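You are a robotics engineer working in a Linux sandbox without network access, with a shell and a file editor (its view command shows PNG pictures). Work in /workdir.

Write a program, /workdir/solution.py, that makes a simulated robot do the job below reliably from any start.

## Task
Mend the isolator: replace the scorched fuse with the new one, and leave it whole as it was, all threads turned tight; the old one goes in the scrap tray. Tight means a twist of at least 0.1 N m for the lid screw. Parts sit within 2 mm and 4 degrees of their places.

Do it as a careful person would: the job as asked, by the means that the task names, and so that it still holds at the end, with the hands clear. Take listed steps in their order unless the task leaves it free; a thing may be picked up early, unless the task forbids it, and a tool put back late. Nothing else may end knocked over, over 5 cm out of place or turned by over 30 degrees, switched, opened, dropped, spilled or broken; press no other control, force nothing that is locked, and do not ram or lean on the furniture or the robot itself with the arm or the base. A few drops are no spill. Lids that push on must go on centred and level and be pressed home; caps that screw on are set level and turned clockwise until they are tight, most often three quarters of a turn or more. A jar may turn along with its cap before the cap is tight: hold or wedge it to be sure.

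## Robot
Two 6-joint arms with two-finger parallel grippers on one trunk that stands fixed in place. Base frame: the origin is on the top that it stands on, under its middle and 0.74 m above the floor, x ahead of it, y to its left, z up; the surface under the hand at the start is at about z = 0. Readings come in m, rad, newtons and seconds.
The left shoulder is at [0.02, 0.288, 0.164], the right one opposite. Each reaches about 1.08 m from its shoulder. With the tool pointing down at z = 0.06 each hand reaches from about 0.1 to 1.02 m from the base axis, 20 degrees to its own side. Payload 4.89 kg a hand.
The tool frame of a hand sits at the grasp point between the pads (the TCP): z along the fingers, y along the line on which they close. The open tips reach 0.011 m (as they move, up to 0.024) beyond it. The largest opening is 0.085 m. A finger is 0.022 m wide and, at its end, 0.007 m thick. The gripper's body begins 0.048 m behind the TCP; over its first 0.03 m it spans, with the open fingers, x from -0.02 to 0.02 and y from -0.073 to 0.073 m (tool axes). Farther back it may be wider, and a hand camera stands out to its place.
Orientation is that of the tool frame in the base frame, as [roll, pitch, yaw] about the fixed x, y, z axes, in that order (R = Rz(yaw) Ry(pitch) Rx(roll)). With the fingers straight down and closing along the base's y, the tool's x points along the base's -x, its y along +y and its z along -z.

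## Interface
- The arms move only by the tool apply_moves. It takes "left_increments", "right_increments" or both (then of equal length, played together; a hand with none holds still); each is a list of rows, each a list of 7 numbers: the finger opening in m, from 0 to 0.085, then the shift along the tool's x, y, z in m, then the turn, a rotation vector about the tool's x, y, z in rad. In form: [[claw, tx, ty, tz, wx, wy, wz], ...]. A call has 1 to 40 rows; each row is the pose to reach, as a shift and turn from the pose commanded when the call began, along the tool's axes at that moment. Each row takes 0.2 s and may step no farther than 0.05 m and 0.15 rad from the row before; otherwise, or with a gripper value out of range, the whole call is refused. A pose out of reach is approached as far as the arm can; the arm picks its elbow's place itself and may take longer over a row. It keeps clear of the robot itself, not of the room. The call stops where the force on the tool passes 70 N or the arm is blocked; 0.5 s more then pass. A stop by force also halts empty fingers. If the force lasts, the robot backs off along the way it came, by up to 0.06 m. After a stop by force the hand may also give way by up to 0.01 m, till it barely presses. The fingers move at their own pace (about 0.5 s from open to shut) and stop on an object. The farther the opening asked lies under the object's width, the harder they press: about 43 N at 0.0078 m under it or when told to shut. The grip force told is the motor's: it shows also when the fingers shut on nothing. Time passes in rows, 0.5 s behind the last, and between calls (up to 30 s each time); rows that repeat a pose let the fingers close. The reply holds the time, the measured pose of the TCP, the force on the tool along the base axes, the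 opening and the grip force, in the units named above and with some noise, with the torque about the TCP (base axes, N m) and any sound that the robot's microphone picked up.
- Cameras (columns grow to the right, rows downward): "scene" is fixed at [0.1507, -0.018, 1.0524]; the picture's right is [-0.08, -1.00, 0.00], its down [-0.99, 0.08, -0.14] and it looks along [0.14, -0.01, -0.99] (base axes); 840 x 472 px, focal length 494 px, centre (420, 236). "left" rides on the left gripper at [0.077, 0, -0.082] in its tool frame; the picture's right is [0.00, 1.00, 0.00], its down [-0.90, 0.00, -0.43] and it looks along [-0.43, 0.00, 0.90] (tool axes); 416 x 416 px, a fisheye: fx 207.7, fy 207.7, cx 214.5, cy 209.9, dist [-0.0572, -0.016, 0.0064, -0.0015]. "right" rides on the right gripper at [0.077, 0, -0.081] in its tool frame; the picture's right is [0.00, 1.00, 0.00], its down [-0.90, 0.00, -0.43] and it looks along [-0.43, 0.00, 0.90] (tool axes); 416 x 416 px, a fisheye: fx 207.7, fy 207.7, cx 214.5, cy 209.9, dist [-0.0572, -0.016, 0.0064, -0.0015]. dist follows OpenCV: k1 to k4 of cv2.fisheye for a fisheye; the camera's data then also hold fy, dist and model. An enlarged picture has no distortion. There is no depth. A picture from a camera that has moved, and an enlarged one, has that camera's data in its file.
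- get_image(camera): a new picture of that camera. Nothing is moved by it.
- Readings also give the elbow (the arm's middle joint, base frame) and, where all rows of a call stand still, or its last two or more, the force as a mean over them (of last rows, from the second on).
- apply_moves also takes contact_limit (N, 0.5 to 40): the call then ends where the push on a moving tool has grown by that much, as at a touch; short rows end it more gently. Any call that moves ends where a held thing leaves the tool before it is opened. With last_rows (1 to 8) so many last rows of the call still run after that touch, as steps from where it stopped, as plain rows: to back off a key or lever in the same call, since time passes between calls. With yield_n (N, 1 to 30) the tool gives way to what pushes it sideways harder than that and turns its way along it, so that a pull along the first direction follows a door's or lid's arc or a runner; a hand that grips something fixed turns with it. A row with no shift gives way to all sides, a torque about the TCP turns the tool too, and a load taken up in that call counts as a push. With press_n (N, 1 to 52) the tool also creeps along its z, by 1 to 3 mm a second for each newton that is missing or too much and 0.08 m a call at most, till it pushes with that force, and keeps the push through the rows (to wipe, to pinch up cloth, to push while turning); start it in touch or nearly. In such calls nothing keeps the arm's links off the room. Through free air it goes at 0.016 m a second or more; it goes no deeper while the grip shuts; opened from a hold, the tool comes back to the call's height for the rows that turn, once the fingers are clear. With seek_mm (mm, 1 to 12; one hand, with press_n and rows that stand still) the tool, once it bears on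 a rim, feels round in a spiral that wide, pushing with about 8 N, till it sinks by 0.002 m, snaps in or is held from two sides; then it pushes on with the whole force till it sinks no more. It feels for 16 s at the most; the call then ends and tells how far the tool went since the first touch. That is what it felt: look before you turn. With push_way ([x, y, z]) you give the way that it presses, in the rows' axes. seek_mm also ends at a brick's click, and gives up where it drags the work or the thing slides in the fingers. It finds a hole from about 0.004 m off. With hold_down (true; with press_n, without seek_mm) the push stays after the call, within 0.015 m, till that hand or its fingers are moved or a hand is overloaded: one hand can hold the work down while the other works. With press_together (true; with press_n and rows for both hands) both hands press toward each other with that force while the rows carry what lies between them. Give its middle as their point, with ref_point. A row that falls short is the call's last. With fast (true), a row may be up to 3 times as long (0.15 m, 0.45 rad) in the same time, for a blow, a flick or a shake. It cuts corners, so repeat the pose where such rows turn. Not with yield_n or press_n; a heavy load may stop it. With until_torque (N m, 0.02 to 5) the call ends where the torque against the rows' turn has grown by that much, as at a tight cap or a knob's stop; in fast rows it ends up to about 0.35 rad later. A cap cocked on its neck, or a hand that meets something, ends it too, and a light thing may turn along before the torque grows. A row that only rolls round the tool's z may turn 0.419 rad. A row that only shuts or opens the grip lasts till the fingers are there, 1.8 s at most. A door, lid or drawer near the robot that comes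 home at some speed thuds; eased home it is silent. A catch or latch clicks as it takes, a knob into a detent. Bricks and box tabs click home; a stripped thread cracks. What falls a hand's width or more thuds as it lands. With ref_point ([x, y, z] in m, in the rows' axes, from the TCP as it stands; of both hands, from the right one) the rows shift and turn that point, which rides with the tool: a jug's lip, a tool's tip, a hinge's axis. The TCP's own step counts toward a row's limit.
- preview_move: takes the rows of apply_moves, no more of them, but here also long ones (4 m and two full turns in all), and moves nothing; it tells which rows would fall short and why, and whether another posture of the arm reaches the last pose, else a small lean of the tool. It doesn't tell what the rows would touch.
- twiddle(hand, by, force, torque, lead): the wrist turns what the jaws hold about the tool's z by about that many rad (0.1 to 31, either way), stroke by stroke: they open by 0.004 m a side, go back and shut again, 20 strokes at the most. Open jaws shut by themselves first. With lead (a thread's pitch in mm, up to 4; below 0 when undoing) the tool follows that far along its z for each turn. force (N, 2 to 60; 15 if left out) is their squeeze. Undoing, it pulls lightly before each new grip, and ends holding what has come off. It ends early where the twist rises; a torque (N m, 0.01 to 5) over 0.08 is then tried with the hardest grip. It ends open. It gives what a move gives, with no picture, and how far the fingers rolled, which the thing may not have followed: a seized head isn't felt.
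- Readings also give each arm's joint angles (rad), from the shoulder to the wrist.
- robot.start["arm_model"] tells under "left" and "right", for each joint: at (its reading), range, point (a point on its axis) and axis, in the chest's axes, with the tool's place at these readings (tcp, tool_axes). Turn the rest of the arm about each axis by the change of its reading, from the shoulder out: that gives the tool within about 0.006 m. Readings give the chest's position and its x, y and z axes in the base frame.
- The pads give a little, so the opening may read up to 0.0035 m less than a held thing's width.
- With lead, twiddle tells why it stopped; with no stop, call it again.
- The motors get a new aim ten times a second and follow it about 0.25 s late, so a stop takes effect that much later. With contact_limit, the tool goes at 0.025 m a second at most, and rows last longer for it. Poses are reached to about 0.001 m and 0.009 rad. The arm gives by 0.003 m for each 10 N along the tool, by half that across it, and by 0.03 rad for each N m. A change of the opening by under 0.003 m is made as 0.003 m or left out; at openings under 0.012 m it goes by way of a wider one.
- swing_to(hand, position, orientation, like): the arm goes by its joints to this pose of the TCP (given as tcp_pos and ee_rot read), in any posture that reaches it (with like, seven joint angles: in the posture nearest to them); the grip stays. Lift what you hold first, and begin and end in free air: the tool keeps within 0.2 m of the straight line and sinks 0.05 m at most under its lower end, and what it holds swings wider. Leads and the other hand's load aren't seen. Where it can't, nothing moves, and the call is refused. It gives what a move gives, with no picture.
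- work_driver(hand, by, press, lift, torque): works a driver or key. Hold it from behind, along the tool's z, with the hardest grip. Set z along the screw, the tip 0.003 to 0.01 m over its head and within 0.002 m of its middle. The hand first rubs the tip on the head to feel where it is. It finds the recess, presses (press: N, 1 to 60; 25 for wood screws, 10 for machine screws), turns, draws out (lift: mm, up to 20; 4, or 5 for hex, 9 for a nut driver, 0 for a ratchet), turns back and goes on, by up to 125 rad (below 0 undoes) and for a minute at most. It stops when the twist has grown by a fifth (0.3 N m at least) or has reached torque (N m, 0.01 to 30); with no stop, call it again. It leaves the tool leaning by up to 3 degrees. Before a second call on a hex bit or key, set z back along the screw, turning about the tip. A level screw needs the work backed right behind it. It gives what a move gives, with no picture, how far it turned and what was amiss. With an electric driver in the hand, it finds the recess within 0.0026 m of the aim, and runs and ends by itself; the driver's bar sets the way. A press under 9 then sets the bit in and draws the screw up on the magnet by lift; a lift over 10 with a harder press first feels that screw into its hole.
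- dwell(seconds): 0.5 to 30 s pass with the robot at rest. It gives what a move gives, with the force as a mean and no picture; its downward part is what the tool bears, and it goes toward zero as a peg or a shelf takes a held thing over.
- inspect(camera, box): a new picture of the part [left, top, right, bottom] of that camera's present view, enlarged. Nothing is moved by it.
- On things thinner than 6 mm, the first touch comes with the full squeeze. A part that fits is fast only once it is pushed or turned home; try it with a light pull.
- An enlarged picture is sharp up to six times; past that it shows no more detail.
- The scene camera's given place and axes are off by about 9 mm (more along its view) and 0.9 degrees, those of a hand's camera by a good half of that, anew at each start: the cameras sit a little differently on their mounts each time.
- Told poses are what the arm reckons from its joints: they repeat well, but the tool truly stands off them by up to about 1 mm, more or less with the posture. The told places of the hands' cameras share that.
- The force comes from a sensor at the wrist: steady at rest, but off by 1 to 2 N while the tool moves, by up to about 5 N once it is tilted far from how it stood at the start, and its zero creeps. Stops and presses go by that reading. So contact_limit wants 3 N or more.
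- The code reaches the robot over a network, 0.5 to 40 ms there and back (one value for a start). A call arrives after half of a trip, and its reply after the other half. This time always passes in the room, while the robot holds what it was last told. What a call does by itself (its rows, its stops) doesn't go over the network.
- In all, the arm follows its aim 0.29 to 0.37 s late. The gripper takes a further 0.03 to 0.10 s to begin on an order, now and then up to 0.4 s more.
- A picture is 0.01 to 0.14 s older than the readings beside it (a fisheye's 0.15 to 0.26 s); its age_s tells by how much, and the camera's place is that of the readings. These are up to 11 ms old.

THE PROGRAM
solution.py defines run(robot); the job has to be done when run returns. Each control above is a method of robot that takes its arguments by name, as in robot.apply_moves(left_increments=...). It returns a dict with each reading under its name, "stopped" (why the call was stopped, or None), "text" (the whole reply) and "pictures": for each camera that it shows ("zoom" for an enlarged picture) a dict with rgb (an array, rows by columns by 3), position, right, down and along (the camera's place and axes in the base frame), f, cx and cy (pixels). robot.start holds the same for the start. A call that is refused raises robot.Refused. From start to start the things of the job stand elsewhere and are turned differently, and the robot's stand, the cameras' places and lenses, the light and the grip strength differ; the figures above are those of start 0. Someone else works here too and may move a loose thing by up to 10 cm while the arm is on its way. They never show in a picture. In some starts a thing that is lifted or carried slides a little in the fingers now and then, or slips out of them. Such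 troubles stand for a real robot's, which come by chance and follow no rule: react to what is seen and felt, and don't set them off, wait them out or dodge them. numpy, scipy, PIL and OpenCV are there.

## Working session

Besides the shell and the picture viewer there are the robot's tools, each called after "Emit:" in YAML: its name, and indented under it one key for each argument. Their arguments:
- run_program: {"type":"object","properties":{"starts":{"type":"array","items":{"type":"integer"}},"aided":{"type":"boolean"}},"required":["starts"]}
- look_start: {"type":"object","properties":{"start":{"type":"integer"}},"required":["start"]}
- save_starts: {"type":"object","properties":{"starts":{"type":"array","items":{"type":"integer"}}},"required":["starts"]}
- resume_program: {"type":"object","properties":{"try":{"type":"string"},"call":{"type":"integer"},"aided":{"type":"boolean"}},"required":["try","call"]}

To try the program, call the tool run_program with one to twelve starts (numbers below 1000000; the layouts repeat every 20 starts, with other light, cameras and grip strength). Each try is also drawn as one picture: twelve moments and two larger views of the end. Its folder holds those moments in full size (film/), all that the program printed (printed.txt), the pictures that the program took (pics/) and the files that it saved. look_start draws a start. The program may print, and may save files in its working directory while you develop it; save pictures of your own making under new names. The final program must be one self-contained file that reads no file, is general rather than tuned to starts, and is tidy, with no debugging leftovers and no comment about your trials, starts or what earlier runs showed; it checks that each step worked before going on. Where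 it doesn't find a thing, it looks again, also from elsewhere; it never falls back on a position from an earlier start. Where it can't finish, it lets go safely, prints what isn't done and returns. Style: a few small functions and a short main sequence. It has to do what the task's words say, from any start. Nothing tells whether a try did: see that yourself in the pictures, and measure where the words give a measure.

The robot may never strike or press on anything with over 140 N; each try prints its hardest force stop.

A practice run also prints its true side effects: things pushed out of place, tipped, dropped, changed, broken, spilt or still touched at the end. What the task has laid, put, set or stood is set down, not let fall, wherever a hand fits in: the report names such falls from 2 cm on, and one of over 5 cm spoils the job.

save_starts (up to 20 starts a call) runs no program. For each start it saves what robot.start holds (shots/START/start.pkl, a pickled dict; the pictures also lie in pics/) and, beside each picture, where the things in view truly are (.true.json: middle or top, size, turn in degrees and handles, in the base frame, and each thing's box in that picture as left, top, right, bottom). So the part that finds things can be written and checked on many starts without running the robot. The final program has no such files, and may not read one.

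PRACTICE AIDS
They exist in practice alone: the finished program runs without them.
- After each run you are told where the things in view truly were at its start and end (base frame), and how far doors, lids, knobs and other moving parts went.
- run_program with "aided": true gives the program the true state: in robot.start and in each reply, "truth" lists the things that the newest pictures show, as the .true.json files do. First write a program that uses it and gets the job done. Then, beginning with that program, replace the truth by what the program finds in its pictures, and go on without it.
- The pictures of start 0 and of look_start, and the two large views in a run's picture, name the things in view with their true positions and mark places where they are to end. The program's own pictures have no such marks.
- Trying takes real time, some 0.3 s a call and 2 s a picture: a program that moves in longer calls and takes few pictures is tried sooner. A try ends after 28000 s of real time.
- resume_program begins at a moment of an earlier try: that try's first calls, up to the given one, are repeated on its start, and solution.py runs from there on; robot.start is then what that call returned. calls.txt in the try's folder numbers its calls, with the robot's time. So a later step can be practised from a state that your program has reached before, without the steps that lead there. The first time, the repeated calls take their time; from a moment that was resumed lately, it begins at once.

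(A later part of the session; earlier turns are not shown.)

```bash
cd /workdir/dev; cat src/c_vision.py
```

```text
# ---------------------------------------------------------------- seeing

# For each colour, the mix of red, green and blue that falls where a patch of it ends.
CONTRAST = {'orange': (1, -1, 0), 'red': (1, -1, 0), 'yellow': (0.5, 0.5, -1), 'blue': (-0.5, -0.5, 1),
            'pale': (1, 0, 0), 'dark': (0.5, -1, 0), 'other': (1, -1.5, 0.5), 'black': (-0.2, -0.2, -0.6),
            'green': (-1, 1.5, -0.5)}
GRID = np.stack(np.meshgrid(np.arange(-0.05, 0.8, 0.005), np.arange(-0.75, 0.6, 0.005), 0., indexing='ij'), -1)[:, :, 0]


def ramp(value, low, high):
    return np.clip((value - low) / (high - low), 0, 1)


def sample(image, pixels, outside=0.):
    flat = pixels.reshape(-1, 2).astype(np.float32)
    flat = np.pad(flat, ((0, 1024 - len(flat) % 1024), (0, 0))).reshape(-1, 1024, 2)
    values = cv2.remap(image, flat, None, cv2.INTER_LINEAR, borderValue=outside)
    return values.ravel()[:pixels.size // 2].reshape(pixels.shape[:-1])


def camera_pose(data):
    return np.vstack([np.c_[data['right'], data['down'], data['along'], data['position']], [0, 0, 0, 1]])


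def project(lens, points):
    """Pixels of points given in the camera's frame."""
    x, y, z = np.moveaxis(points, -1, 0)
    scale = 1 / np.maximum(z, 0.01)
    if lens.get('model') == 'fisheye':
        radius = np.hypot(x, y) + 1e-9
        angle = np.arctan2(radius, z)
        scale = angle * np.polyval([*lens['dist'][::-1], 1], angle ** 2) / radius
    return np.stack([lens['f'] * x * scale + lens['cx'], lens.get('fy', lens['f']) * y * scale + lens['cy']], -1)


class Picture:
    """A hand camera's picture, placed by the hand's pose and the camera's measured mounting error."""

    def __init__(self, data, hand_pose, gap, mount):
        self.data, self.hand_pose, self.gap = data, hand_pose, gap
        self.rgb = cv2.GaussianBlur(data['rgb'].astype(np.float32), (0, 0), 0.7)
        self.told = camera_pose(data)
        self.to_camera = inv(self.told @ mount)
        self.clear = np.zeros(self.rgb.shape[:2], np.float32)
        self.clear[3:-3, 3:-3] = 1
        for sign in (1, -1):
            self.cover(carry(hand_pose, cuboid(both(0.012), sign * (gap / 2 + np.array([0, 0.01])), (-0.03, 0.026 - 1.8 * gap ** 2))))
            self.cover(carry(hand_pose, cuboid(both(0.016), sign * (gap / 2 + np.array([0.002, 0.035])), (-0.06, -0.012))))
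        self.cover(carry(hand_pose, cuboid((-0.1, 0.02), both(0.075), (-0.065, -0.035))))

    def cover(self, points):
        cv2.fillConvexPoly(self.clear, cv2.convexHull(self.project(points).astype(np.int32)), 0)

    def project(self, points):
        return project(self.data, carry(self.to_camera, points))

    @cached_property
    def colours(self):
        """How much each pixel is of each colour, from 0 to 1."""
        red, green, blue = np.moveaxis(np.log(self.rgb + 8), -1, 0)
        warm, cool, light = red - green, blue - green, np.log(self.rgb.max(axis=2) + 8)
        mat = ramp(-warm, 0.17, 0.3) * ramp(-cool, -0.1, 0.03)
        on_mat = mat > 0.5
        light -= np.median(light[on_mat]) if on_mat.mean() > 0.05 else np.log(135)
        tint = red - blue - (np.median((red - blue)[on_mat]) if on_mat.mean() > 0.05 else -0.3)
        grey = ramp(-np.hypot(warm, cool), -0.3, -0.15)
        return {'green': mat, 'other': 1 - mat,
                'orange': ramp(warm, 0.17, 0.3) * ramp(-cool, 0.08, 0.2),
                'red': ramp(warm, 0.45, 0.7) * ramp(cool, -0.35, -0.2),
                'yellow': ramp(-cool, 0.25, 0.45) * ramp(-np.abs(warm - 0.07), -0.28, -0.16),
                'blue': ramp(cool, 0.12, 0.3) * ramp(-warm, 0, 0.15),
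                'pale': grey * ramp(light, -0.05, 0.2),
                'dark': grey * ramp(-light, -0.25, -0.05) * ramp(light, -1.2, -0.9),
                'black': ramp(-light, 0.5, 0.8),
                'white': grey * ramp(light, 0.2, 0.55),
                'lime': ramp(-warm, 0.3, 0.5) * ramp(-cool, 0.3, 0.42),
                'brown': ramp(-np.abs(tint - 0.57), -0.27, -0.15) * ramp(-light, -0.4, -0.2) * (1 - mat)}

    def likeness(self, colour, points, unseen=0.4):
        image = self.colours[colour] * self.clear + unseen * (1 - self.clear)
        return sample(image.astype(np.float32), self.project(points), unseen)

    def pixels_per_metre(self, point):
        return self.data['f'] / norm(carry(self.to_camera, point))


def placed(poses, points):
    return points @ poses[:, :3, :3].transpose(0, 2, 1) + poses[:, None, :3, 3]


def search(picture, part, poses):
    """Score many poses of a part at once: its colours have to be where it is, and to end round its outline."""
    score = np.ones(len(poses))
    for colour, points in part.spots:
        score *= 0.1 + 0.9 * picture.likeness(colour, placed(poses, points)).mean(axis=1)
    ring = placed(poses, part.ring)
    far = ((ring - ring.mean(axis=1, keepdims=True)) * (ring - picture.told[:3, 3]))[..., :2].sum(axis=2) > 0
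    ring[..., 2] += np.where(far, part.rise, -part.rise)
    return score ** (1 / len(part.spots)) * (1 - picture.likeness(part.marks[0][0], ring).mean(axis=1))


def lattice(centre, span, step, yaws, heights=(0,)):
    """Level poses round a centre pose."""
    offsets = np.arange(-round(span / step), round(span / step) + 1) * step
    places = np.stack(np.meshgrid(offsets, offsets, heights), -1).reshape(-1, 3) + centre[:3, 3]
    return spread(places, [at(yaw=yaw) @ centre for yaw in yaws])


def spread(places, turns):
    poses = np.tile(np.array(turns), (len(places), 1, 1))
    poses[:, :3, 3] = np.repeat(places, len(turns), axis=0)
    return poses


def best_of(pictures, part, poses):
    """The pose that suits the pictures best, and its best score in any one of them."""
    chunks = np.array_split(poses, len(poses) // 20000 + 1)
    scores = np.array([np.concatenate([search(picture, part, chunk) for chunk in chunks]) for picture in pictures])
    best = (scores.mean(axis=0) + scores.max(axis=0)).argmax()
    return poses[best], scores[:, best].max()


def detect(pictures, part, height):
    """The likeliest level pose of a part anywhere on the mat, and its score."""
    colour, points = part.marks[-1]
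    key, circle, found = points.mean(axis=0), post(1, [0])[::2], []
    for picture in pictures:
        places = GRID.reshape(-1, 3) + UP * (height + key[2])
        places = places[picture.likeness(colour, places[:, None] + 0.002 * circle, 0).mean(axis=1) > 0.4]
        places = places[picture.likeness('green', places[:, None] + (norm(part.half[:2]) + 0.03) * circle).mean(axis=1) > 0.3]
        if len(places):
            poses = spread(places, [at(yaw=yaw) for yaw in np.arange(0, part.period, np.pi / 24)]) @ at(*-key)
            poses = lattice(best_of([picture], part, poses)[0], 0.02, 0.005, np.radians(np.arange(-16, 17, 4)))
            found.append(lattice(best_of([picture], part, poses)[0], 0.006, 0.002, np.radians(np.arange(-4, 5, 2))))
    return best_of(pictures, part, np.concatenate(found)) if found else (None, 0.)


def outlines(picture, patches, pose):
    """For each convex patch: its colour, and the visible points of its outline with their normals in the picture."""
    hulls = [picture.project(carry(pose, points)).astype(np.float32) for _, points in patches]
    for index, (colour, points) in enumerate(patches):
        order = cv2.convexHull(hulls[index], returnPoints=False).ravel()
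        corners = hulls[index][np.r_[order, order[0]]]
        length = np.r_[0, np.cumsum(norm(np.diff(corners, axis=0), axis=1))]
        marks = np.linspace(0, length[-1], int(np.clip(length[-1] / 5, 16, 120)), endpoint=False) + 0.5
        rim = np.stack([np.interp(marks, length, axis) for axis in points[np.r_[order, order[0]]].T], 1)
        along = np.diff(corners, axis=0)[np.minimum(np.searchsorted(length, marks) - 1, len(order) - 1)]
        normals = along[:, ::-1] * [1, -1] / (norm(along, axis=1, keepdims=True) + 1e-9)
        free = picture.clear.copy()
        for other, (tint, _) in enumerate(patches):
            if other > index or (other < index and tint == colour):
                cv2.fillConvexPoly(free, cv2.convexHull(hulls[other].round().astype(np.int32)), 0)
        seen = sample(free, picture.project(carry(pose, rim)) + 2 * normals) > 0.99
        if colour in CONTRAST:
            yield colour, rim[seen], normals[seen]


def edges(picture, patches, pose, reach):
    """Outline points, normals, and where along each normal the picture has the edge (nan: nowhere within reach)."""
    steps, found = np.arange(-round(2 * reach) - 2, round(2 * reach) + 3) / 2, []
    for colour, rim, normals in outlines(picture, patches, pose):
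        if not len(rim):
            continue
        pixels = picture.project(carry(pose, rim))
        profile = sample(picture.rgb @ np.float32(CONTRAST[colour]), pixels[:, None] + steps[:, None] * normals[:, None], np.nan)
        fall = np.nan_to_num(profile[:, :-2] - profile[:, 2:])
        peaks = (fall[:, 1:-1] >= fall[:, :-2]) & (fall[:, 1:-1] > fall[:, 2:])
        best = np.argmax(peaks * fall[:, 1:-1] * np.exp(-0.7 * (steps[2:-2] / reach) ** 2), axis=1)
        before, peak, after = (fall[np.arange(len(best)), best + k] for k in range(3))
        offset = steps[2:-2][best] + 0.25 * (before - after) / np.minimum(before - 2 * peak + after, -1e-6)
        offset[(peak < 2.5) | ~peaks[np.arange(len(best)), best]] = np.nan
        found.append((rim, normals, (pixels * normals).sum(1) + offset))
    return [np.concatenate(column) for column in zip(*found)] if found else (np.zeros((0, 3)), np.zeros((0, 2)), np.zeros(0))


def misfit(picture, pose, rim, normals, goal):
    return np.nan_to_num((picture.project(carry(pose, rim)) * normals).sum(1) - goal, nan=99.)


def sharpest(picture, part, poses):
    """Of poses round the middle one, the index of that whose colours and outline suit the picture best."""
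    middle, falls = poses[len(poses) // 2], [np.zeros((len(poses), 1))]
    step = max(1., 0.0012 * picture.pixels_per_metre(carry(middle, part.middle)))
    for colour, rim, normals in outlines(picture, part.patches, middle):
        image = cv2.GaussianBlur(picture.rgb @ np.float32(CONTRAST[colour]), (0, 0), step / 2)
        pixels = picture.project(placed(poses, rim))
        falls.append(sample(image, pixels - step * normals, np.nan) - sample(image, pixels + step * normals, np.nan))
    crisp = np.tanh(np.nan_to_num(np.hstack(falls)).clip(0) / 20).mean(axis=1)
    return (search(picture, part, poses) * (0.1 + crisp)).argmax()


def agreement(picture, patches, pose):
    """The share of the outline that lies on edges, in the direction where it is least."""
    within = max(1.2, 0.0006 * picture.pixels_per_metre(carry(pose, patches[0][1].mean(axis=0))))
    rim, normals, goal = edges(picture, patches, pose, 2 * within)
    good = normals[np.abs(misfit(picture, pose, rim, normals, goal)) < within]
    return np.linalg.eigvals(inv(normals.T @ normals + np.eye(2)) @ good.T @ good).real.min()


def fit(picture, patches, place, slack, reach=0.003):
    """The pose, made by place() of some numbers near zero, that lays the outline on the picture's edges.

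    Each number is drawn toward zero as by one pixel's misfit where it is as large as its slack."""
    numbers = np.zeros(len(slack))
    scale = picture.pixels_per_metre(carry(place(numbers), patches[0][1].mean(axis=0)))
    for share in (1, 0.7, 0.4, 0.25):
        width = max(reach * share * scale, 2.5)
        matches = edges(picture, patches, place(numbers), width)

        def errors(values):
            error = misfit(picture, place(values * slack), *matches)[np.isfinite(matches[2])]
            return np.r_[error, values]
        numbers = least_squares(errors, numbers / slack, loss='cauchy', f_scale=width / 4, max_nfev=20).x * slack
    return place(numbers)


def locate(picture, part, guess, span, heights=(0,), tilt=1e-5):
    """The pose of a resting part near a guess."""
    poses = lattice(guess, span, 0.002, np.arange(-8, 9) * min(0.002 / part.half.max(), 0.03), heights)
    near = poses[sharpest(picture, part, poses)] @ at(*part.middle)
    slack = np.array([0.005, 0.005, 0.005 if len(heights) > 1 else 1e-6, tilt, tilt, 0.1])
    return fit(picture, part.patches, lambda n: near @ spin(*n[3:], n[:3]) @ at(*-part.middle), slack)


def overlap(pictures, patches, poses, size=128):
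    """Score poses, up to 1, by how well the patches cover their colours and how little of these lies just round them."""
    votes, area = np.zeros(len(poses)), np.ones(len(poses))
    for picture in pictures:
        for colour in {colour for colour, _ in patches}:
            match, clear = (cv2.resize(np.float32(image), (size, size), interpolation=cv2.INTER_AREA).ravel()
                            for image in (picture.colours[colour] * picture.clear, picture.clear))
            shapes = [(picture.project(placed(poses, points)) + 0.5) * size / len(picture.rgb) - 0.5
                      for tint, points in patches if tint == colour]
            shapes = [np.int32(16 * shape - 8 * np.sign(shape - shape.mean(axis=1, keepdims=True))) for shape in shapes]
            for index, group in enumerate(zip(*shapes)):
                mask = np.zeros((size, size), np.float32)
                for shape in group:
                    cv2.fillConvexPoly(mask, cv2.convexHull(shape), 1, shift=4)
                inside, halo = mask.ravel(), (cv2.dilate(mask, np.ones((7, 7))) - mask).ravel()
                votes[index] += inside @ match - (halo @ match) * (colour != 'other')
                area[index] += inside @ (0.7 * clear + 0.3)
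    return votes / area


def locate_fallen(pictures, part, last, span):
    """The pose, in any attitude, of a part that came down within the span of a pose, and its score."""
    random, found, centre = np.random.default_rng(0), [], carry(last, part.middle)[:2]
    corners = np.vstack([points for _, points in part.patches] + [[0, 0, 0]]) - part.middle

    def poses(numbers, attitude):
        result = np.tile(np.eye(4), (len(numbers), 1, 1))
        result[:, :3, :3] = Rotation.from_euler('xyz', numbers[:, 3:]).as_matrix() @ attitude[:3, :3]
        result[:, :3, 3] = np.c_[numbers[:, :2], numbers[:, 2].clip(0) - placed(result, corners)[..., 2].min(axis=1)]
        return result @ at(*-part.middle)
    for attitude in part.attitudes:
        numbers = random.normal(size=(3000, 6)) * random.choice([0.15, 0.4, 1], (3000, 1)) * [span, span, 0, 0.1, 0.1, 2]
        numbers += [*centre, 0, 0, 0, heading(last)]
        numbers[:, 2] = random.uniform(-0.02, 0.06, 3000)
        for step in np.geomspace(0.008, 0.0004, 24):
            scores = overlap(pictures, part.hues, poses(numbers, attitude))
            scores -= 0.03 * norm(numbers[:, 3:5], axis=1) + 0.03 * norm(numbers[:, :2] - centre, axis=1) / span
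            order = np.argsort(-scores)[:24]
            best = poses(numbers[order], attitude)[0], scores[order[0]]
            changes = random.normal(size=(288, 6)) * step * np.r_[1, 1, 2, [1.5 / part.half.max()] * 3]
            numbers = np.vstack([numbers[order], numbers[order].repeat(12, axis=0) + changes * (random.random((288, 6)) < 0.6)])
        found.append(best)
    return max(found, key=lambda result: result[1])


def calibrate(views, part, pose):
    """The camera's mounting error, from pictures of one resting part taken from all sides."""
    level = [*pose[:2, 3], heading(pose)]
    matches = []
    for picture in views:
        near = best_of([picture], part, lattice(pose, 0.03, 0.003, np.radians([-4, -2, 0, 2, 4]), (-0.012, 0, 0.012)))[0]
        near = locate(picture, part, near, 0.008, np.arange(-2, 3) * 0.006)
        matches.append(edges(picture, part.patches, near, 2.5))

    def errors(n):
        for picture in views:
            picture.to_camera = inv(picture.told @ spin(*n[3:6], n[6:9]))
        found = [misfit(picture, at(n[0], n[1], pose[2, 3], n[2]), *m)[np.isfinite(m[2])] for picture, m in zip(views, matches)]
        return np.r_[np.concatenate(found), n[3:6] / 0.02, n[6:9] / 0.01]
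    result = least_squares(errors, [*level, 0, 0, 0, 0, 0, 0], x_scale='jac', loss='soft_l1')
    result = least_squares(errors, result.x, x_scale='jac', loss='cauchy', f_scale=0.6)
    n = result.x
    return spin(*n[3:6], n[6:9]), at(n[0], n[1], pose[2, 3], n[2]), np.median(np.abs(result.fun))
```

```bash
cd /workdir/dev; cat src/d_arm.py src/e_bench.py
```

```text
# ---------------------------------------------------------------- arms

WRIST = (0, 0, -0.242)
Shape = namedtuple('Shape', 'swing roll balls leeway')


def arm_shape(side, pose):
    """Swing angle, wrist roll, link spheres and the joints' leeway (as a length) at a tool pose; None if out of reach."""
    base, z = np.array([0.06, -0.42 * side, 0.164]), pose[:3, 2]
    wrist = carry(pose, WRIST)
    dx, dy, _ = wrist - base
    if np.hypot(dx, dy) < 0.14:
        return None
    swing = np.arctan2(dy, dx) - side * np.arcsin(0.134 / np.hypot(dx, dy))
    out = np.array([np.cos(swing), np.sin(swing), 0])
    inward = side * np.cross(UP, out)
    link = -side * np.cross(inward, z)
    link /= max(norm(link), 1e-6)
    knuckle = wrist - 0.1 * link
    fore = knuckle - 0.127 * inward
    reach, rise = (fore - base) @ out, (fore - base)[2]
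    span = np.hypot(reach, rise)
    if not 0.14 < span < 0.8:
        return None
    pitch = np.arctan2(rise, reach) + np.arccos((0.425 ** 2 + span ** 2 - 0.392 ** 2) / (0.85 * span))
    elbow = base + 0.425 * (np.cos(pitch) * out + np.sin(pitch) * UP)
    centres = np.vstack([np.linspace(base, elbow, 7) + 0.145 * inward, np.linspace(elbow, fore, 7), knuckle, wrist])
    roll = np.arctan2(pose[:3, 0] @ np.cross(z, link), -pose[:3, 0] @ link)
    leeway = min(0.2 * (3.05 - abs(roll)), np.hypot(dx, dy) - 0.15, span - 0.14, 0.8 - span)
    return Shape(swing, roll, np.c_[centres, np.full(len(centres), 0.065)], leeway)


GRIPPER = np.array([[0, 0.035, -0.06, 0.033], [0, -0.035, -0.06, 0.033], [0, 0, -0.11, 0.047],
                    [0, 0, -0.175, 0.05], [0.08, 0, -0.095, 0.032]])
POST = (at(0.02, 0, 0.5), np.array([0.05, 0.04, 0.5]))


def box_distance(points, pose, half):
    outside = np.abs(carry(inv(pose), points)) - half
    return norm(np.maximum(outside, 0), axis=1) + np.minimum(outside.max(axis=1), 0)


class Hand:
    """One arm with its gripper and camera."""

    def __init__(self, robot, name):
        self.robot, self.name = robot, name
        self.side = 1 if name == 'right' else -1
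        self.claw = 0.085
        self.mount = np.eye(4)
        self.load, self.hold, self.bias, self.heard = None, np.eye(4), np.eye(4), ''
        self.read(robot.start)
        self.lens = robot.start['pictures'][name]
        self.camera = inv(self.pose) @ camera_pose(self.lens)

    def read(self, reply):
        self.pose = np.eye(4)
        self.pose[:3, :3] = Rotation.from_euler('xyz', reply[self.name + '_ee_rot']).as_matrix()
        self.pose[:3, 3] = reply[self.name + '_tcp_pos']
        self.force = np.array(reply[self.name + '_ft_force'])
        self.moment = np.array(reply[self.name + '_moment'])
        self.gap = reply[self.name + '_finger_gap']
        self.stopped = reply['stopped']
        self.heard += ' '.join(line for line in reply['text'].splitlines() if 'heard' in line)

    @property
    def held(self):
        """The pose of the load."""
        return self.pose @ self.hold

    def extras(self):
        """Spheres for the fingers and the load, in the tool's frame."""
        balls = [[0, sign * (self.gap / 2 + 0.005), z, 0.013] for sign in (1, -1) for z in (0.011, -0.015)]
        if self.load:
            points = np.vstack([self.load.ring, self.load.bounds(), [0, 0, 0]])
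            balls += list(np.c_[carry(self.hold, points), np.zeros(len(points))])
        return np.array(balls)

    def rows(self, poses):
        steps = [inv(self.pose) @ pose for pose in poses]
        return {self.name + '_increments': [[self.claw, *map(float, s[:3, 3]), *map(float, rotvec(s))] for s in steps]}

    def play(self, poses, **options):
        """Run through the poses, one row each; False if the call was stopped."""
        while poses:
            poses = [pose for pair in zip([self.pose] + poses, poses) for pose in line(*pair, 0.047)]
            self.read(self.robot.apply_moves(**self.rows(poses[:20]), **options))
            poses = poses[20:]
            if self.load and self.gap < self.load.width(inv(self.hold)) - 0.006:
                raise Lost(f'the {self.load.name} slipped out of the fingers')
            if self.stopped:
                return False
        return True

    def slide(self, goal, step=0.04, rest=0, **options):
        return self.play(line(self.pose, goal, step) + [goal] * rest, **options)

    def jaws(self, opening):
        self.claw = opening
        self.play([self.pose] * 3)

    def press(self, force, goal=None, rows=6, **options):
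        """Push straight down with that force."""
        way = [float(v) for v in -self.pose[2, :3]]
        self.play([self.pose if goal is None else goal] * rows, press_n=force, push_way=way, **options)

    def settle(self, goal, point=(0, 0, 0), within=0.0003):
        """Go to the goal and correct until a point that rides with the tool is in place."""
        for _ in range(4):
            self.slide(goal, rest=1)
            if norm(carry(goal, point) - carry(self.pose, point)) < within:
                break

    def wide(self):
        return Picture(self.robot.get_image(camera=self.name)['pictures'][self.name], self.pose, self.gap, self.mount)

    def zoom(self, points):
        """An enlarged picture that takes in the points."""
        pixels = project(self.lens, carry(inv(self.pose @ self.camera @ self.mount), points))
        half, centre = np.clip(np.ptp(pixels, axis=0).max() / 2, 33, 120), len(self.lens['rgb']) / 2
        middle = np.clip((pixels.min(axis=0) + pixels.max(axis=0)) / 2, half, 2 * centre - 1 - half)
        while norm(np.abs(middle - centre) + half) > 1.08 * centre:
            middle += 0.05 * (centre - middle)
        reply = self.robot.inspect(camera=self.name, box=[int(v) for v in (*(middle - half), *(middle + half))])
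        return Picture(reply['pictures']['zoom'], self.pose, self.gap, self.mount)

    def load_picture(self):
        """A picture of the load, and the tool's pose as the camera has it at this short range."""
        picture = self.zoom(carry(self.held, self.load.bounds(0.008)))
        LOG[-1].update(kind='gauge', part=self.load.name, guess=self.pose @ self.bias @ self.hold) #DEV
        return picture, self.pose @ self.bias

    def take_on(self, part, hold):
        """Note a load that has just been gripped, and how it looks while its hold is known."""
        self.load, self.hold = part, hold
        picture, tool = self.load_picture()
        seen = fit(picture, part.patches, lambda n: tool @ at(*n) @ hold, np.full(3, 0.001))
        print('   bias', part.name, (inv(self.pose) @ seen @ inv(hold))[:3, 3] * 1e3, round(agreement(picture, part.patches, seen), 2)) #DEV
        if agreement(picture, part.patches, seen) > 0.55:
            self.bias = inv(self.pose) @ seen @ inv(hold)

    def gauge(self):
        """Look whether the load has slid or swivelled between the pads, and if so, measure how it sits now."""
        part, (picture, tool) = self.load, self.load_picture()
        pads, kept = tool @ at(z=0.008), tool @ self.hold

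        def slid(pose, x, z, turn):
            return pads @ spin(0, turn, 0, (x, 0, z)) @ inv(pads) @ pose
        steps = np.arange(-6, 7)
        poses = np.array([slid(kept, 0.0015 * x, 0.002 * z, 0.03 * turn) for x in steps for z in steps for turn in steps])
        starts = kept, poses[sharpest(picture, part, poses)]
        poses = [kept] + [fit(picture, part.patches, lambda n: slid(start, *n), np.array([0.001, 0.001, 0.01])) for start in starts]
        scores = np.array([agreement(picture, part.patches, pose) for pose in poses])
        print('   gauge', part.name, scores.round(2), *[np.r_[(inv(tool) @ p - self.hold)[[0, 2], 3] * 1e3, np.degrees(rotvec(inv(kept) @ p)[:2].sum())].round(1) for p in poses[1:]]) #DEV
        self.hold = inv(tool) @ poses[(scores - [0, 0.2, 0.25]).argmax()]


def line(start, goal, step=0.04):
    shift, turn = goal[:3, 3] - start[:3, 3], rotvec(inv(start) @ goal)
    count = int(max(norm(shift) / step, norm(turn) / 0.13)) + 1
    return [at(*shift * k) @ start @ spin(*turn * k) for k in np.arange(1, count + 1) / count]


def sweep(side, start, goal, bulge):
    """Rows from start to goal that take the wrist straight (bulge None) or round the arm's base, without winding it up."""
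    base = np.array([0.06, -0.42 * side])
    ends = [complex(*(carry(pose, WRIST)[:2] - base)) for pose in (start, goal)]
    yaw = sum(arm_shape(side, goal)[:2]) - sum(arm_shape(side, start)[:2])
    yaw += wrap(heading(goal) - heading(start) - yaw)
    rest = rotvec(inv(at(yaw=yaw) @ start) @ goal)
    count = int(max((1.3 * abs(ends[1] - ends[0]) + 2 * (bulge or 0)) / 0.045, (abs(yaw) + norm(rest)) / 0.125)) + 1
    poses = []
    for k in np.arange(1, count + 1) / count:
        point = ends[0] + (ends[1] - ends[0]) * k
        if bulge is not None:
            point = ends[0] * (ends[1] / ends[0]) ** k
            point *= 1 + bulge * np.sin(np.pi * k) / abs(point)
        pose = at(z=(goal[2, 3] - start[2, 3]) * k, yaw=yaw * k) @ start @ spin(*rest * k)
        poses.append(at(*(base + [point.real, point.imag] - carry(pose, WRIST)[:2])) @ pose)
    return poses


# ---------------------------------------------------------------- the bench and the ways across it

HIGH = 0.37
LEAFLET_LEAN = (0.4, 0, 0)
REST = {'right': down(0.37, -0.3, HIGH), 'left': down(0.38, 0.47, HIGH)}


class Bench:
    """The two hands and what is known of the things before them."""

    def __init__(self, robot):
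        self.right, self.left = Hand(robot, 'right'), Hand(robot, 'left')
        self.where, self.fitted = {}, {PLUG, LID, GUARD, OLD_FUSE}
        self.free = self.from_tall = np.ones(GRID.shape[:2], np.float32)

    def on_map(self, image, points, outside=0.):
        return sample(image, (points[..., 1::-1] - GRID[0, 0, 1::-1]) / 0.005, outside)

    def survey(self):
        """Look over the whole mat; notes its free part and where the tall leaflet stands."""
        pictures = []
        for y in sorted((-0.45, -0.15, 0.15), reverse=bool(self.right.pose[1, 3] > -0.15)):
            self.travel(self.right, down(0.37, y, HIGH))
            pictures.append(self.right.wide())
        taken = np.uint8(np.max([picture.likeness('green', GRID, 0) for picture in pictures], axis=0) < 0.5)
        large = cv2.morphologyEx(taken, cv2.MORPH_OPEN, np.ones((35, 35), np.uint8))
        tall = cv2.dilate(large, np.ones((9, 9), np.uint8)) * taken * (GRID[..., 0] > 0.37)
        self.free, self.from_tall = (0.005 * cv2.distanceTransform(np.uint8(1 - m), cv2.DIST_L2, 5) for m in (taken, tall))
        return pictures

    def clearance(self, hand, pose, ignore=(), moving=False):
        """The least distance of an arm from all else; on the move, its fingers and load count too."""
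        shape = arm_shape(hand.side, pose)
        if shape is None:
            return -1.
        tool = np.vstack([GRIPPER, hand.extras()]) if moving else GRIPPER
        tool = np.c_[carry(pose, tool[:, :3]), tool[:, 3]]
        balls = np.vstack([tool, shape.balls])
        centres, radii = balls[:, :3], balls[:, 3]
        from_leaflet = self.on_map(self.from_tall, centres - np.outer(centres[:, 2], LEAFLET_LEAN), 1.)
        gaps = [centres[:, 2], box_distance(centres, *POST), np.maximum(from_leaflet, centres[:, 2] - 0.27)]
        gaps += [box_distance(centres, place @ at(*part.middle), part.half)
                 for part, place in self.where.items() if part not in ignore and part is not hand.load]
        other = self.left if hand is self.right else self.right
        others = np.vstack([np.c_[carry(other.pose, GRIPPER[:, :3]), GRIPPER[:, 3]], arm_shape(other.side, other.pose).balls])
        return min((np.min(gaps, axis=0) - radii).min(), between(balls, others), between(tool, shape.balls[:4]) - 0.025, shape.leeway)

    def ways(self, hand, goal):
        """Lists of rows to the goal: up to some level, across and down."""
        for level in (0, 0.12, 0.17, 0.23, 0.3, HIGH, 0.45):
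            over = [raised(pose, max(0, level - pose[2, 3])) for pose in (hand.pose, goal)]
            if all(arm_shape(hand.side, pose) for pose in over) and not 0 < level <= min(hand.pose[2, 3], goal[2, 3]):
                for bulge in (None, 0, 0.06, 0.15):
                    yield line(hand.pose, over[0]) + sweep(hand.side, *over, bulge) + line(over[1], goal)

    def travel(self, hand, goal):
        """Go by the shortest way that leaves room."""
        best = np.inf, -1, []
        for rows in sorted(self.ways(hand, goal), key=len):
            if len(rows) < best[0]:
                rooms = np.array([self.clearance(hand, pose, moving=True) for pose in rows])
                best = min(best, (len(rows) + (np.maximum(0.025 - rooms, 0) ** 2).sum() / 0.004 ** 2, rooms.min(), rows), key=lambda way: way[0])
        _, room, rows = best
        if room < 0.005: print('!! tight', round(room, 3), goal[:3, 3]) #DEV
        if room < -0.02 or not hand.play(rows + [goal]):
            raise Failed('the way is blocked')
        if norm(hand.pose[:3, 3] - goal[:3, 3]) > 0.003:
            print('!! short', (hand.pose - goal)[:3, 3] * 1e3) #DEV
            hand.slide(goal, rest=2, contact_limit=10)
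        if norm(hand.pose[:3, 3] - goal[:3, 3]) > 0.005:
            raise Failed('the arm does not get there')

    def choose(self, hand, options, ignore=()):
        """Of options (cost, the tool poses it needs, value), the value of the best one with room for the arm."""
        rooms = np.array([min(self.clearance(hand, pose, ignore) for pose in poses) for _, poses, _ in options])
        best = np.argmax(40 * np.minimum(rooms, 0.03) - 5 * (rooms < 0) - [cost for cost, _, _ in options])
        if rooms[best] < 0.01: print('!! choose', rooms[best].round(3), options[best][1][0][:3, 3]) #DEV
        if rooms[best] < -0.008:
            raise Failed('there is no room for the arm')
        return options[best][2]


def between(balls, others):
    return (norm(balls[:, None, :3] - others[:, :3], axis=2) - balls[:, 3:] - others[:, 3]).min()
```

```bash
cd /workdir/dev; cat src/f_handle.py src/g_driver.py src/h_job.py
```

```text
# ---------------------------------------------------------------- finding things

def note(bench, part, pose):
    """Record where a part rests; what is fitted in it goes along."""
    if part is LID and LID in bench.fitted:
        part, pose = BOX, pose @ inv(LID.home)
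    if part is DOCK:
        part, bench.where[DRIVER] = BLOCK, pose @ DRIVER.home
    bench.where[part] = pose
    if part is BOX:
        bench.where.update({inner: pose @ inner.home for inner in bench.fitted})


def landmark(bench, part):
    """What to look at to locate a part, and where that was seen last."""
    if part is BOX or part in bench.fitted:
        part = LID if LID in bench.fitted else BOX
    return part, bench.where.get(part)


def unmasked(hand, picture):
    """The picture without what the hand holds."""
    for _, points in hand.load.patches if hand.load else ():
        picture.cover(carry(hand.held, 1.1 * points - 0.1 * points.mean(axis=0)))
    return picture


def sight(bench, part):
    """Measure a resting part from where the right hand is; False if it is not about where it was."""
    hand, (mark, guess) = bench.right, landmark(bench, part)
    picture = unmasked(hand, hand.zoom(carry(guess, mark.bounds(0.012))))
    if mark is NEW_FUSE and (inv(guess) @ picture.told)[0, 3] > 0:
        guess = guess @ at(yaw=np.pi)
    LOG[-1].update(kind='sight', part=mark.name, guess=guess, load=hand.load and hand.load.name, held=hand.held) #DEV
    pose = locate(picture, mark, guess, 0.012, tilt=0.02 if mark is DRIVER else 1e-5)
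    print('   sight', mark.name, (pose - guess)[:2, 3] * 1e3, np.round([np.degrees(wrap(heading(pose) - heading(guess))), search(picture, mark, pose[None])[0], agreement(picture, mark.patches, pose)], 2)) #DEV
    if search(picture, mark, pose[None])[0] < 0.25 or agreement(picture, mark.patches, pose) < 0.45:
        return False
    note(bench, mark, pose)
    return True


def spot(bench, part, pictures):
    """Search whole pictures for a part; False if none shows it."""
    mark, last = landmark(bench, part)
    if mark in (DRIVER, BLOCK) and bench.right.load is not DRIVER:
        mark = DOCK
    height = LID.home[2, 3] if mark in bench.fitted else 0
    pose, score = detect([unmasked(bench.right, picture) for picture in pictures], mark, height)
    print('   spot', mark.name, None if pose is None else (pose[:3, 3], np.degrees(heading(pose))), score) #DEV
    if score < 0.55:
        return False
    if mark.period < 2 * np.pi and np.cos(heading(pose) - (-np.pi / 2 if last is None else heading(last))) < 0:
        pose = pose @ at(yaw=np.pi)
    note(bench, mark, pose)
    return True


def seek(bench, part, pictures=None):
    """Look for a part in the pictures or round the hand, then over the whole mat."""
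    if not spot(bench, part, pictures or [bench.right.wide()]) and not spot(bench, part, bench.survey()):
        raise Failed(f'the {part.name} is not to be seen')


def visit(bench, part, view):
    """Bring the right hand to the pose that view() gives for the part's place, and measure the part from there."""
    for _ in range(5):
        place = bench.where[part]
        bench.travel(bench.right, view(place))
        if not sight(bench, part):
            seek(bench, part)
        elif apart(place, bench.where[part]) < 0.008:
            return bench.where[part]
    raise Failed(f'the {part.name} is not to be made out')


def measure_camera(bench):
    """Find how the right camera sits on its mount, from four sides of the lid."""
    hand = bench.right
    for _ in range(3):
        pictures = bench.survey()
        for part in (LID, DRIVER):
            seek(bench, part, pictures)
        lid, views = bench.where[LID], []
        for roll, z, side, ahead in ((2.4, 0.19, 0, 0.02), (0.8, 0.3, 0.12, 0), (-0.8, 0.3, -0.12, 0), (-2.4, 0.19, 0, 0.02)):
            yaw = arm_shape(1, down(*lid[:2, 3], z)).swing + roll
            poses = [at(*lid[:2, 3], z + extra, yaw) @ down(ahead, side * sign, 0) for extra in (0, 0.06, 0.12) for sign in (1, -1)]
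            bench.travel(hand, bench.choose(hand, [(3 * pose[2, 3], [pose], pose) for pose in poses]))
            views.append(hand.zoom(carry(lid, LID.ring)))
        mount, lid, error = calibrate(views, LID, lid)
        print('   cal', np.degrees(rotvec(mount)), mount[:3, 3] * 1e3, error) #DEV
        if error < 0.6:
            hand.mount = mount
            return note(bench, LID, lid)
    raise Failed('the camera could not be measured in')


def get_ready(bench):
    for hand in (bench.left, bench.right):
        hand.slide(raised(hand.pose, HIGH - hand.pose[2, 3]))
    bench.travel(bench.left, REST['left'])
    measure_camera(bench)
    pictures = bench.survey()
    for part in (DRIVER, TRAY, NEW_FUSE):
        seek(bench, part, pictures)


# ---------------------------------------------------------------- taking and placing

def strain(pose):
    """How far from an easy posture a pose of the right hand is."""
    shape = arm_shape(1, pose)
    return 0.1 * abs(shape.roll if shape else np.pi) + 2 * (1 + pose[2, 2])


def skew(grip):
    """How far the closing jaws turn the part."""
    return wrap(4 * heading(grip)) / 4


def plain(part, grip):
    """Whether a part that is held so can go into its place."""
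    return part is DRIVER or abs(grip[:3, 0] @ part.grips[0][:3, 0]) > 0.97


def best_grip(bench, part, place):
    """The grip that leaves the arm room here and in the isolator, with the camera away from the left hand."""
    places = [place, raised(place, 0.08)] + ([bench.where[BOX] @ part.home] if part in (LID, GUARD, PLUG) else [])
    options = []
    for grip in part.grips:
        cost = strain(place @ grip) + abs(skew(grip)) + 0.7 * (not plain(part, grip)) + 0.3 * (place @ grip)[1, 0] * (part is OLD_FUSE)
        if plain(part, grip) or part not in bench.fitted:
            options.append((cost, [place @ grip @ at(z=-0.11)] + [each @ grip for each in places], grip))
    return bench.choose(bench.right, options, [part])


def best_place(bench, places, ignore=()):
    """Of places for the load, the one that suits the arm best."""
    tool = inv(bench.right.hold)
    return bench.choose(bench.right, [(strain(place @ tool), [place @ tool], place) for place in places], ignore)


def grasp(bench, part):
    """Close the right hand on a part."""
    hand = bench.right
    for _ in range(4):
        hand.claw = part.opening(part.grips[0])
        place = visit(bench, part, lambda place: place @ best_grip(bench, part, place) @ at(z=-0.11))
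        grip = best_grip(bench, part, place)
        goal = place @ grip
        if norm(rotvec(inv(hand.pose) @ goal)) > 0.5:
            continue
        hand.claw = part.opening(grip)
        hand.settle(goal @ at(z=-0.035 - 0.025 * (part is DRIVER)))
        if hand.slide(goal, step=0.005, rest=1, contact_limit=6):
            hand.jaws(0)
            st(hand, 'grasp') #DEV
            if abs(hand.gap - part.width(grip)) < 0.003:
                shift = (inv(hand.pose) @ goal)[:3, 3]
                return hand.take_on(part, at(shift[0], 0, shift[2]) @ inv(grip) @ at(yaw=skew(grip)))
            hand.jaws(part.opening(grip))
        hand.slide(hand.pose @ at(z=-0.06))
    raise Failed(f'the {part.name} could not be gripped')


def release(bench):
    """Let go of the load where it rests, and rise."""
    hand = bench.right
    part, hand.load = hand.load, None
    hand.jaws(part.opening(inv(hand.hold)))
    hand.slide(hand.pose @ at(z=-0.07), step=0.02)


def hold_down(bench):
    """Press the isolator on the bench with the left hand's fingertips."""
    hand, box = bench.left, bench.where[BOX]
    spots = [at(-0.028, 0, 0.072)] if LID in bench.fitted else [at(yaw=end) @ at(-0.094, 0, 0.052) for end in (0, np.pi)]
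    poses = [(abs(yaw), box @ place @ down(0, 0, 0.003, yaw, -0.6) @ at(z=-0.024)) for place in spots for yaw in np.arange(-3, 4) * 0.4]
    goal = bench.choose(hand, [(0.3 * cost, [pose, raised(pose, 0.02) @ at(z=-0.1)], pose) for cost, pose in poses], [BOX, *bench.fitted])
    hand.jaws(0)
    bench.travel(hand, raised(goal, 0.02) @ at(z=-0.1))
    hand.slide(raised(goal, 0.02))
    hand.slide(raised(goal, -0.012), step=0.004, contact_limit=5)
    st(hand, 'hold touch'); print('   ', (hand.pose - goal)[:3, 3] * 1e3) #DEV
    if not hand.stopped or hand.pose[2, 3] > goal[2, 3] + 0.008:
        raise Failed('the isolator could not be held down')
    hand.press(45, hold_down=True)


def withdraw_left(bench):
    hand = bench.left
    hand.slide(raised(hand.pose, 0.03), step=0.01)
    hand.slide(hand.pose @ at(z=-0.1))
    bench.travel(hand, REST['left'])


def take(bench, part):
    """Pick a part up; the isolator is held down against one that sits tight in it."""
    hand = bench.right
    grasp(bench, part)
    clear = raised(hand.pose, 0.018)
    if part in bench.fitted and not hand.slide(clear, step=0.002, contact_limit=7):
        if part is LID:
            raise Failed('the lid is still held by a screw')
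        hold_down(bench)
        freed = hand.slide(clear, step=0.002)
        withdraw_left(bench)
        if not freed:
            raise Failed(f'the {part.name} does not come out')
    bench.fitted.discard(part)
    hand.slide(raised(clear, 0.065 if part is DRIVER else 0.035), step=0.02)


def lower(bench, place, lead=0., push=0):
    """Set the load at a place; gives how far above it the load came to rest."""
    hand = bench.right
    bench.travel(hand, raised(place, lead + 0.05) @ inv(hand.hold))
    hand.gauge()
    if not hand.slide(raised(place, lead + 0.008) @ inv(hand.hold), step=0.005, contact_limit=5):
        return hand.held[2, 3] - place[2, 3]
    hand.settle(raised(place, lead + 0.004) @ inv(hand.hold), hand.hold[:3, 3])
    print('   settled', (hand.held - place)[:3, 3] * 1e3) #DEV
    hand.slide(raised(place, -0.004) @ inv(hand.hold), step=0.003, contact_limit=4)
    print('   touched', (hand.held - place)[:3, 3] * 1e3, hand.force) #DEV
    if push:
        hand.press(8)
        print('   pressed', (hand.held - place)[:3, 3] * 1e3, hand.force) #DEV
        if push > 8 and hand.held[2, 3] < place[2, 3] + lead - 0.003:
            hand.press(push, rows=10)
            print('   pushed', (hand.held - place)[:3, 3] * 1e3, hand.force) #DEV
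    return hand.held[2, 3] - place[2, 3]


def free_place(bench):
    """A bare place on the mat for the load, near the isolator."""
    hand, part = bench.right, bench.right.load
    free = bench.free
    for other, place in bench.where.items():
        if other is not part:
            ground = GRID.reshape(-1, 3) + UP * place[2, 3]
            free = np.minimum(free, box_distance(ground, place, other.half + UP).reshape(free.shape))
    poses = spread(GRID[36:136:4, 12:228:4].reshape(-1, 3), [at(yaw=heading(hand.held) + turn) for turn in (0, 0.6, -0.6)])
    footprint = np.array([(x, y, 0) for x in np.linspace(-1, 1, 13) for y in np.linspace(-1, 1, 7)]) * part.half
    room = bench.on_map(np.float32(free), placed(poses, footprint)).min(axis=1)
    cost = 2 * norm(poses[:, :2, 3] - bench.where[BOX][:2, 3], axis=1) - 15 * np.minimum(room, 0.035)
    grips = [inv(hand.hold)] + part.grips[:not plain(part, inv(hand.hold))]
    options = [(cost[k], [poses[k] @ grip @ at(z=-back) for grip in grips for back in (0, 0.11)], poses[k]) for k in np.argsort(cost) if room[k] > 0.02]
    if not options:
        raise Failed(f'there is no free place for the {part.name}')
    return bench.choose(hand, options[:900:3])


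def park(bench):
    """Set the load down on the mat."""
    hand = bench.right
    for _ in range(3):
        place = free_place(bench)
        if lower(bench, place, 0.01) < 0.004:
            bench.where[hand.load] = place
            return release(bench)
        hand.slide(raised(hand.pose, 0.04))
        bench.free[norm(GRID - place[:3, 3], axis=2) < 0.06] = 0
    raise Failed(f'the {hand.load.name} could not be set down')


def remove(bench, part):
    take(bench, part)
    park(bench)


def scrap_old_fuse(bench):
    hand = bench.right
    take(bench, OLD_FUSE)

    def inside(tray):
        return best_place(bench, [tray @ at(0, 0, 0.004, yaw) for yaw in np.arange(4) * np.pi / 2], [TRAY])
    place = inside(visit(bench, TRAY, lambda tray: raised(inside(tray), 0.13) @ inv(hand.hold)))
    if abs(lower(bench, place, 0.01)) > 0.005:
        raise Failed('the scorched fuse does not reach the bottom of the tray')
    bench.where[OLD_FUSE] = place
    release(bench)


def install(bench, part):
    """Put a part in its place in the isolator; one that had to be taken at a slant is laid down and taken again."""
    hand = bench.right
    for _ in range(4):
        visit(bench, BOX, lambda box: raised(box @ best_grip(bench, LID, box), 0.14))
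        take(bench, part)
        if not plain(part, inv(hand.hold)):
            park(bench)
            continue
        place = bench.where[BOX] @ part.home
        if part is NEW_FUSE:
            place = best_place(bench, [place, place @ at(yaw=np.pi)], [BOX])
        for _ in range(2):
            hand.heard = ''
            height = lower(bench, place, part.lead, part.push)
            if height < (0.002 if part.push <= 8 or 'snap' in hand.heard else -0.0015):
                bench.fitted.add(part)
                note(bench, BOX, bench.where[BOX])
                return release(bench)
            hand.slide(raised(place, part.lead + 0.03) @ inv(hand.hold), step=0.01)
        park(bench)
    raise Failed(f'the {part.name} does not go home')


# ---------------------------------------------------------------- the screwdriver

def set_way(bench, inward):
    """Push the driver's bar over with a left finger: its green end in to drive in, its red end to drive out."""
    right, left = bench.right, bench.left
    facing = np.sign(right.hold[1, 1])
    shown = at(0.3, -0.1, 0.135, facing * np.pi / 2)
    bench.travel(right, shown @ inv(right.hold))
    right.gauge()
    right.slide(shown @ inv(right.hold))
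    astride = down(0.3, -0.1, 0.232, -np.pi / 2, -1.0) @ at(z=-0.005)
    left.claw, left.heard = 0.085, ''
    bench.travel(left, astride @ at(z=-0.15))
    if left.slide(astride, contact_limit=5):
        left.slide(at(x=facing * (0.023 if inward else -0.023)) @ astride, step=0.002, rest=1, contact_limit=9)
        st(left, 'bar') #DEV
        left.slide(astride)
    left.slide(astride @ at(z=-0.15))
    bench.travel(left, REST['left'])


def dock_place(bench, block):
    tool = inv(bench.right.hold)
    return bench.choose(bench.right, [(-yaw, [block @ at(z=z, yaw=yaw) @ tool for z in (0.006, 0.1)], block @ at(yaw=yaw))
                                      for yaw in (0, -0.3)])


def find_tip(bench, part, point):
    """Feel and see where the bit's tip is, at a point on top of a part, and measure the part from the same place."""
    hand = bench.right

    def upright(pose):
        if part is BLOCK:
            return dock_place(bench, pose) @ at(*point)
        return best_place(bench, [at(*carry(pose, point), yaw) for yaw in np.arange(12) * np.pi / 6])
    place = upright(visit(bench, part, lambda pose: raised(upright(pose), 0.03) @ inv(hand.hold)))
    hand.gauge()
    hand.slide(raised(place, 0.01) @ inv(hand.hold))
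    if hand.slide(raised(place, -0.01) @ inv(hand.hold), step=0.003, contact_limit=3.5):
        raise Failed(f'the bit does not meet the {part.name}')
    print('   tip touch', (hand.held - place)[:3, 3] * 1e3) #DEV
    hand.hold = hand.hold @ at(z=place[2, 3] - hand.held[2, 3])
    hand.slide(raised(hand.pose, 0.006), rest=1)
    picture = hand.zoom(carry(hand.held, post(0.015, (0, 0.02))))
    picture.cover(carry(hand.held, post(0.006, (0.045, 0.1))))
    LOG[-1].update(kind='tip', guess=hand.held) #DEV
    seen = fit(picture, BIT, lambda n: hand.held @ at(z=0.19) @ spin(*n, 0) @ at(z=-0.19), np.array([0.02, 0.02]), 0.004)
    print('   tip', (seen - hand.held)[:3, 3] * 1e3, round(agreement(picture, BIT, seen), 2)) #DEV
    hand.hold = inv(hand.pose) @ seen
    sight(bench, part)


def run_screw(hand, screw, inward):
    """Press the bit on a screw, which runs the motor; True once the screw is tight, or free."""
    hand.slide(raised(hand.pose, 0.007))
    hand.slide(raised(screw, 0.012) @ inv(hand.hold), rest=1)
    hand.slide(screw @ inv(hand.hold), step=0.003, contact_limit=3.5)
    heights, done, hand.heard = [hand.held[2, 3] - screw[2, 3]], False, ''
    print('   touch', (hand.held - screw)[:3, 3] * 1e3) #DEV
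    while not done and len(heights) < 14:
        engaged = heights[-1] < 0.0068 if inward else min(heights) < 0.0032
        if not engaged and len(heights) > 5:
            break
        search_round = (0, 0), (0, 0), (1, 0), (-1, 0), (0, 1), (0, -1)
        miss = (screw - hand.held)[:2, 3] + 0.0012 * np.array(search_round[len(heights)]) if not engaged else (0, 0)
        hand.press(10, at(*miss) @ hand.pose, rows=3)
        heights.append(hand.held[2, 3] - screw[2, 3])
        print('   run', (hand.held - screw)[:3, 3] * 1e3, hand.force, hand.moment) #DEV
        if inward:
            done = heights[-1] < 0.0025 and 'click' in hand.heard
        else:
            done = len(heights) > 3 and heights[-1] > min(heights) + 0.002 and heights[-1] < heights[-3] + 0.0003
    hand.slide(raised(hand.pose, 0.025), step=0.005)
    return done


def stow_driver(bench):
    hand = bench.right
    for _ in range(3):
        find_tip(bench, BLOCK, (-0.02, 0, 0.07))
        block = dock_place(bench, bench.where[BLOCK])
        hand.settle(raised(block, 0.076) @ inv(hand.hold), hand.hold[:3, 3], 0.0005)
        hand.slide(raised(block, 0.007) @ inv(hand.hold), step=0.005, contact_limit=8)
        print('   stow', (hand.held - block)[:3, 3] * 1e3, hand.force) #DEV
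        if hand.held[2, 3] < 0.011:
            bench.where[DRIVER] = block @ DRIVER.home
            return release(bench)
        hand.slide(raised(block, 0.1) @ inv(hand.hold), step=0.01)
    raise Failed('the screwdriver does not go into its block')


def work_screws(bench, inward):
    """Tighten or undo both lid screws; undone, they stay in the lid's holes."""
    take(bench, DRIVER)
    set_way(bench, inward)
    for end in (1, -1):
        for attempt in range(4):
            find_tip(bench, BOX, (end * 0.075, 0, 0.056))
            if run_screw(bench.right, at(*carry(bench.where[BOX], (end * 0.088, 0, 0.056)), heading(bench.right.held)), inward):
                break
            if attempt == 1:
                set_way(bench, inward)
        else:
            raise Failed('a lid screw does not turn')
    stow_driver(bench)


# ---------------------------------------------------------------- the job

STEPS = (('find the things', get_ready),
         ('pull the plug', remove, PLUG),
         ('undo the lid screws', work_screws, False),
         ('take the lid off', remove, LID),
         ('take the guard off', remove, GUARD),
         ('put the scorched fuse in the scrap tray', scrap_old_fuse),
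         ('press the new fuse in', install, NEW_FUSE),
         ('put the guard back', install, GUARD),
         ('put the lid back', install, LID),
         ('tighten the lid screws', work_screws, True),
         ('press the plug home', install, PLUG))


def run(robot):
    bench = Bench(robot)
    for index, (name, step, *arguments) in enumerate(STEPS):
        step(bench, *arguments)
    bench.travel(bench.right, REST['right'])
```

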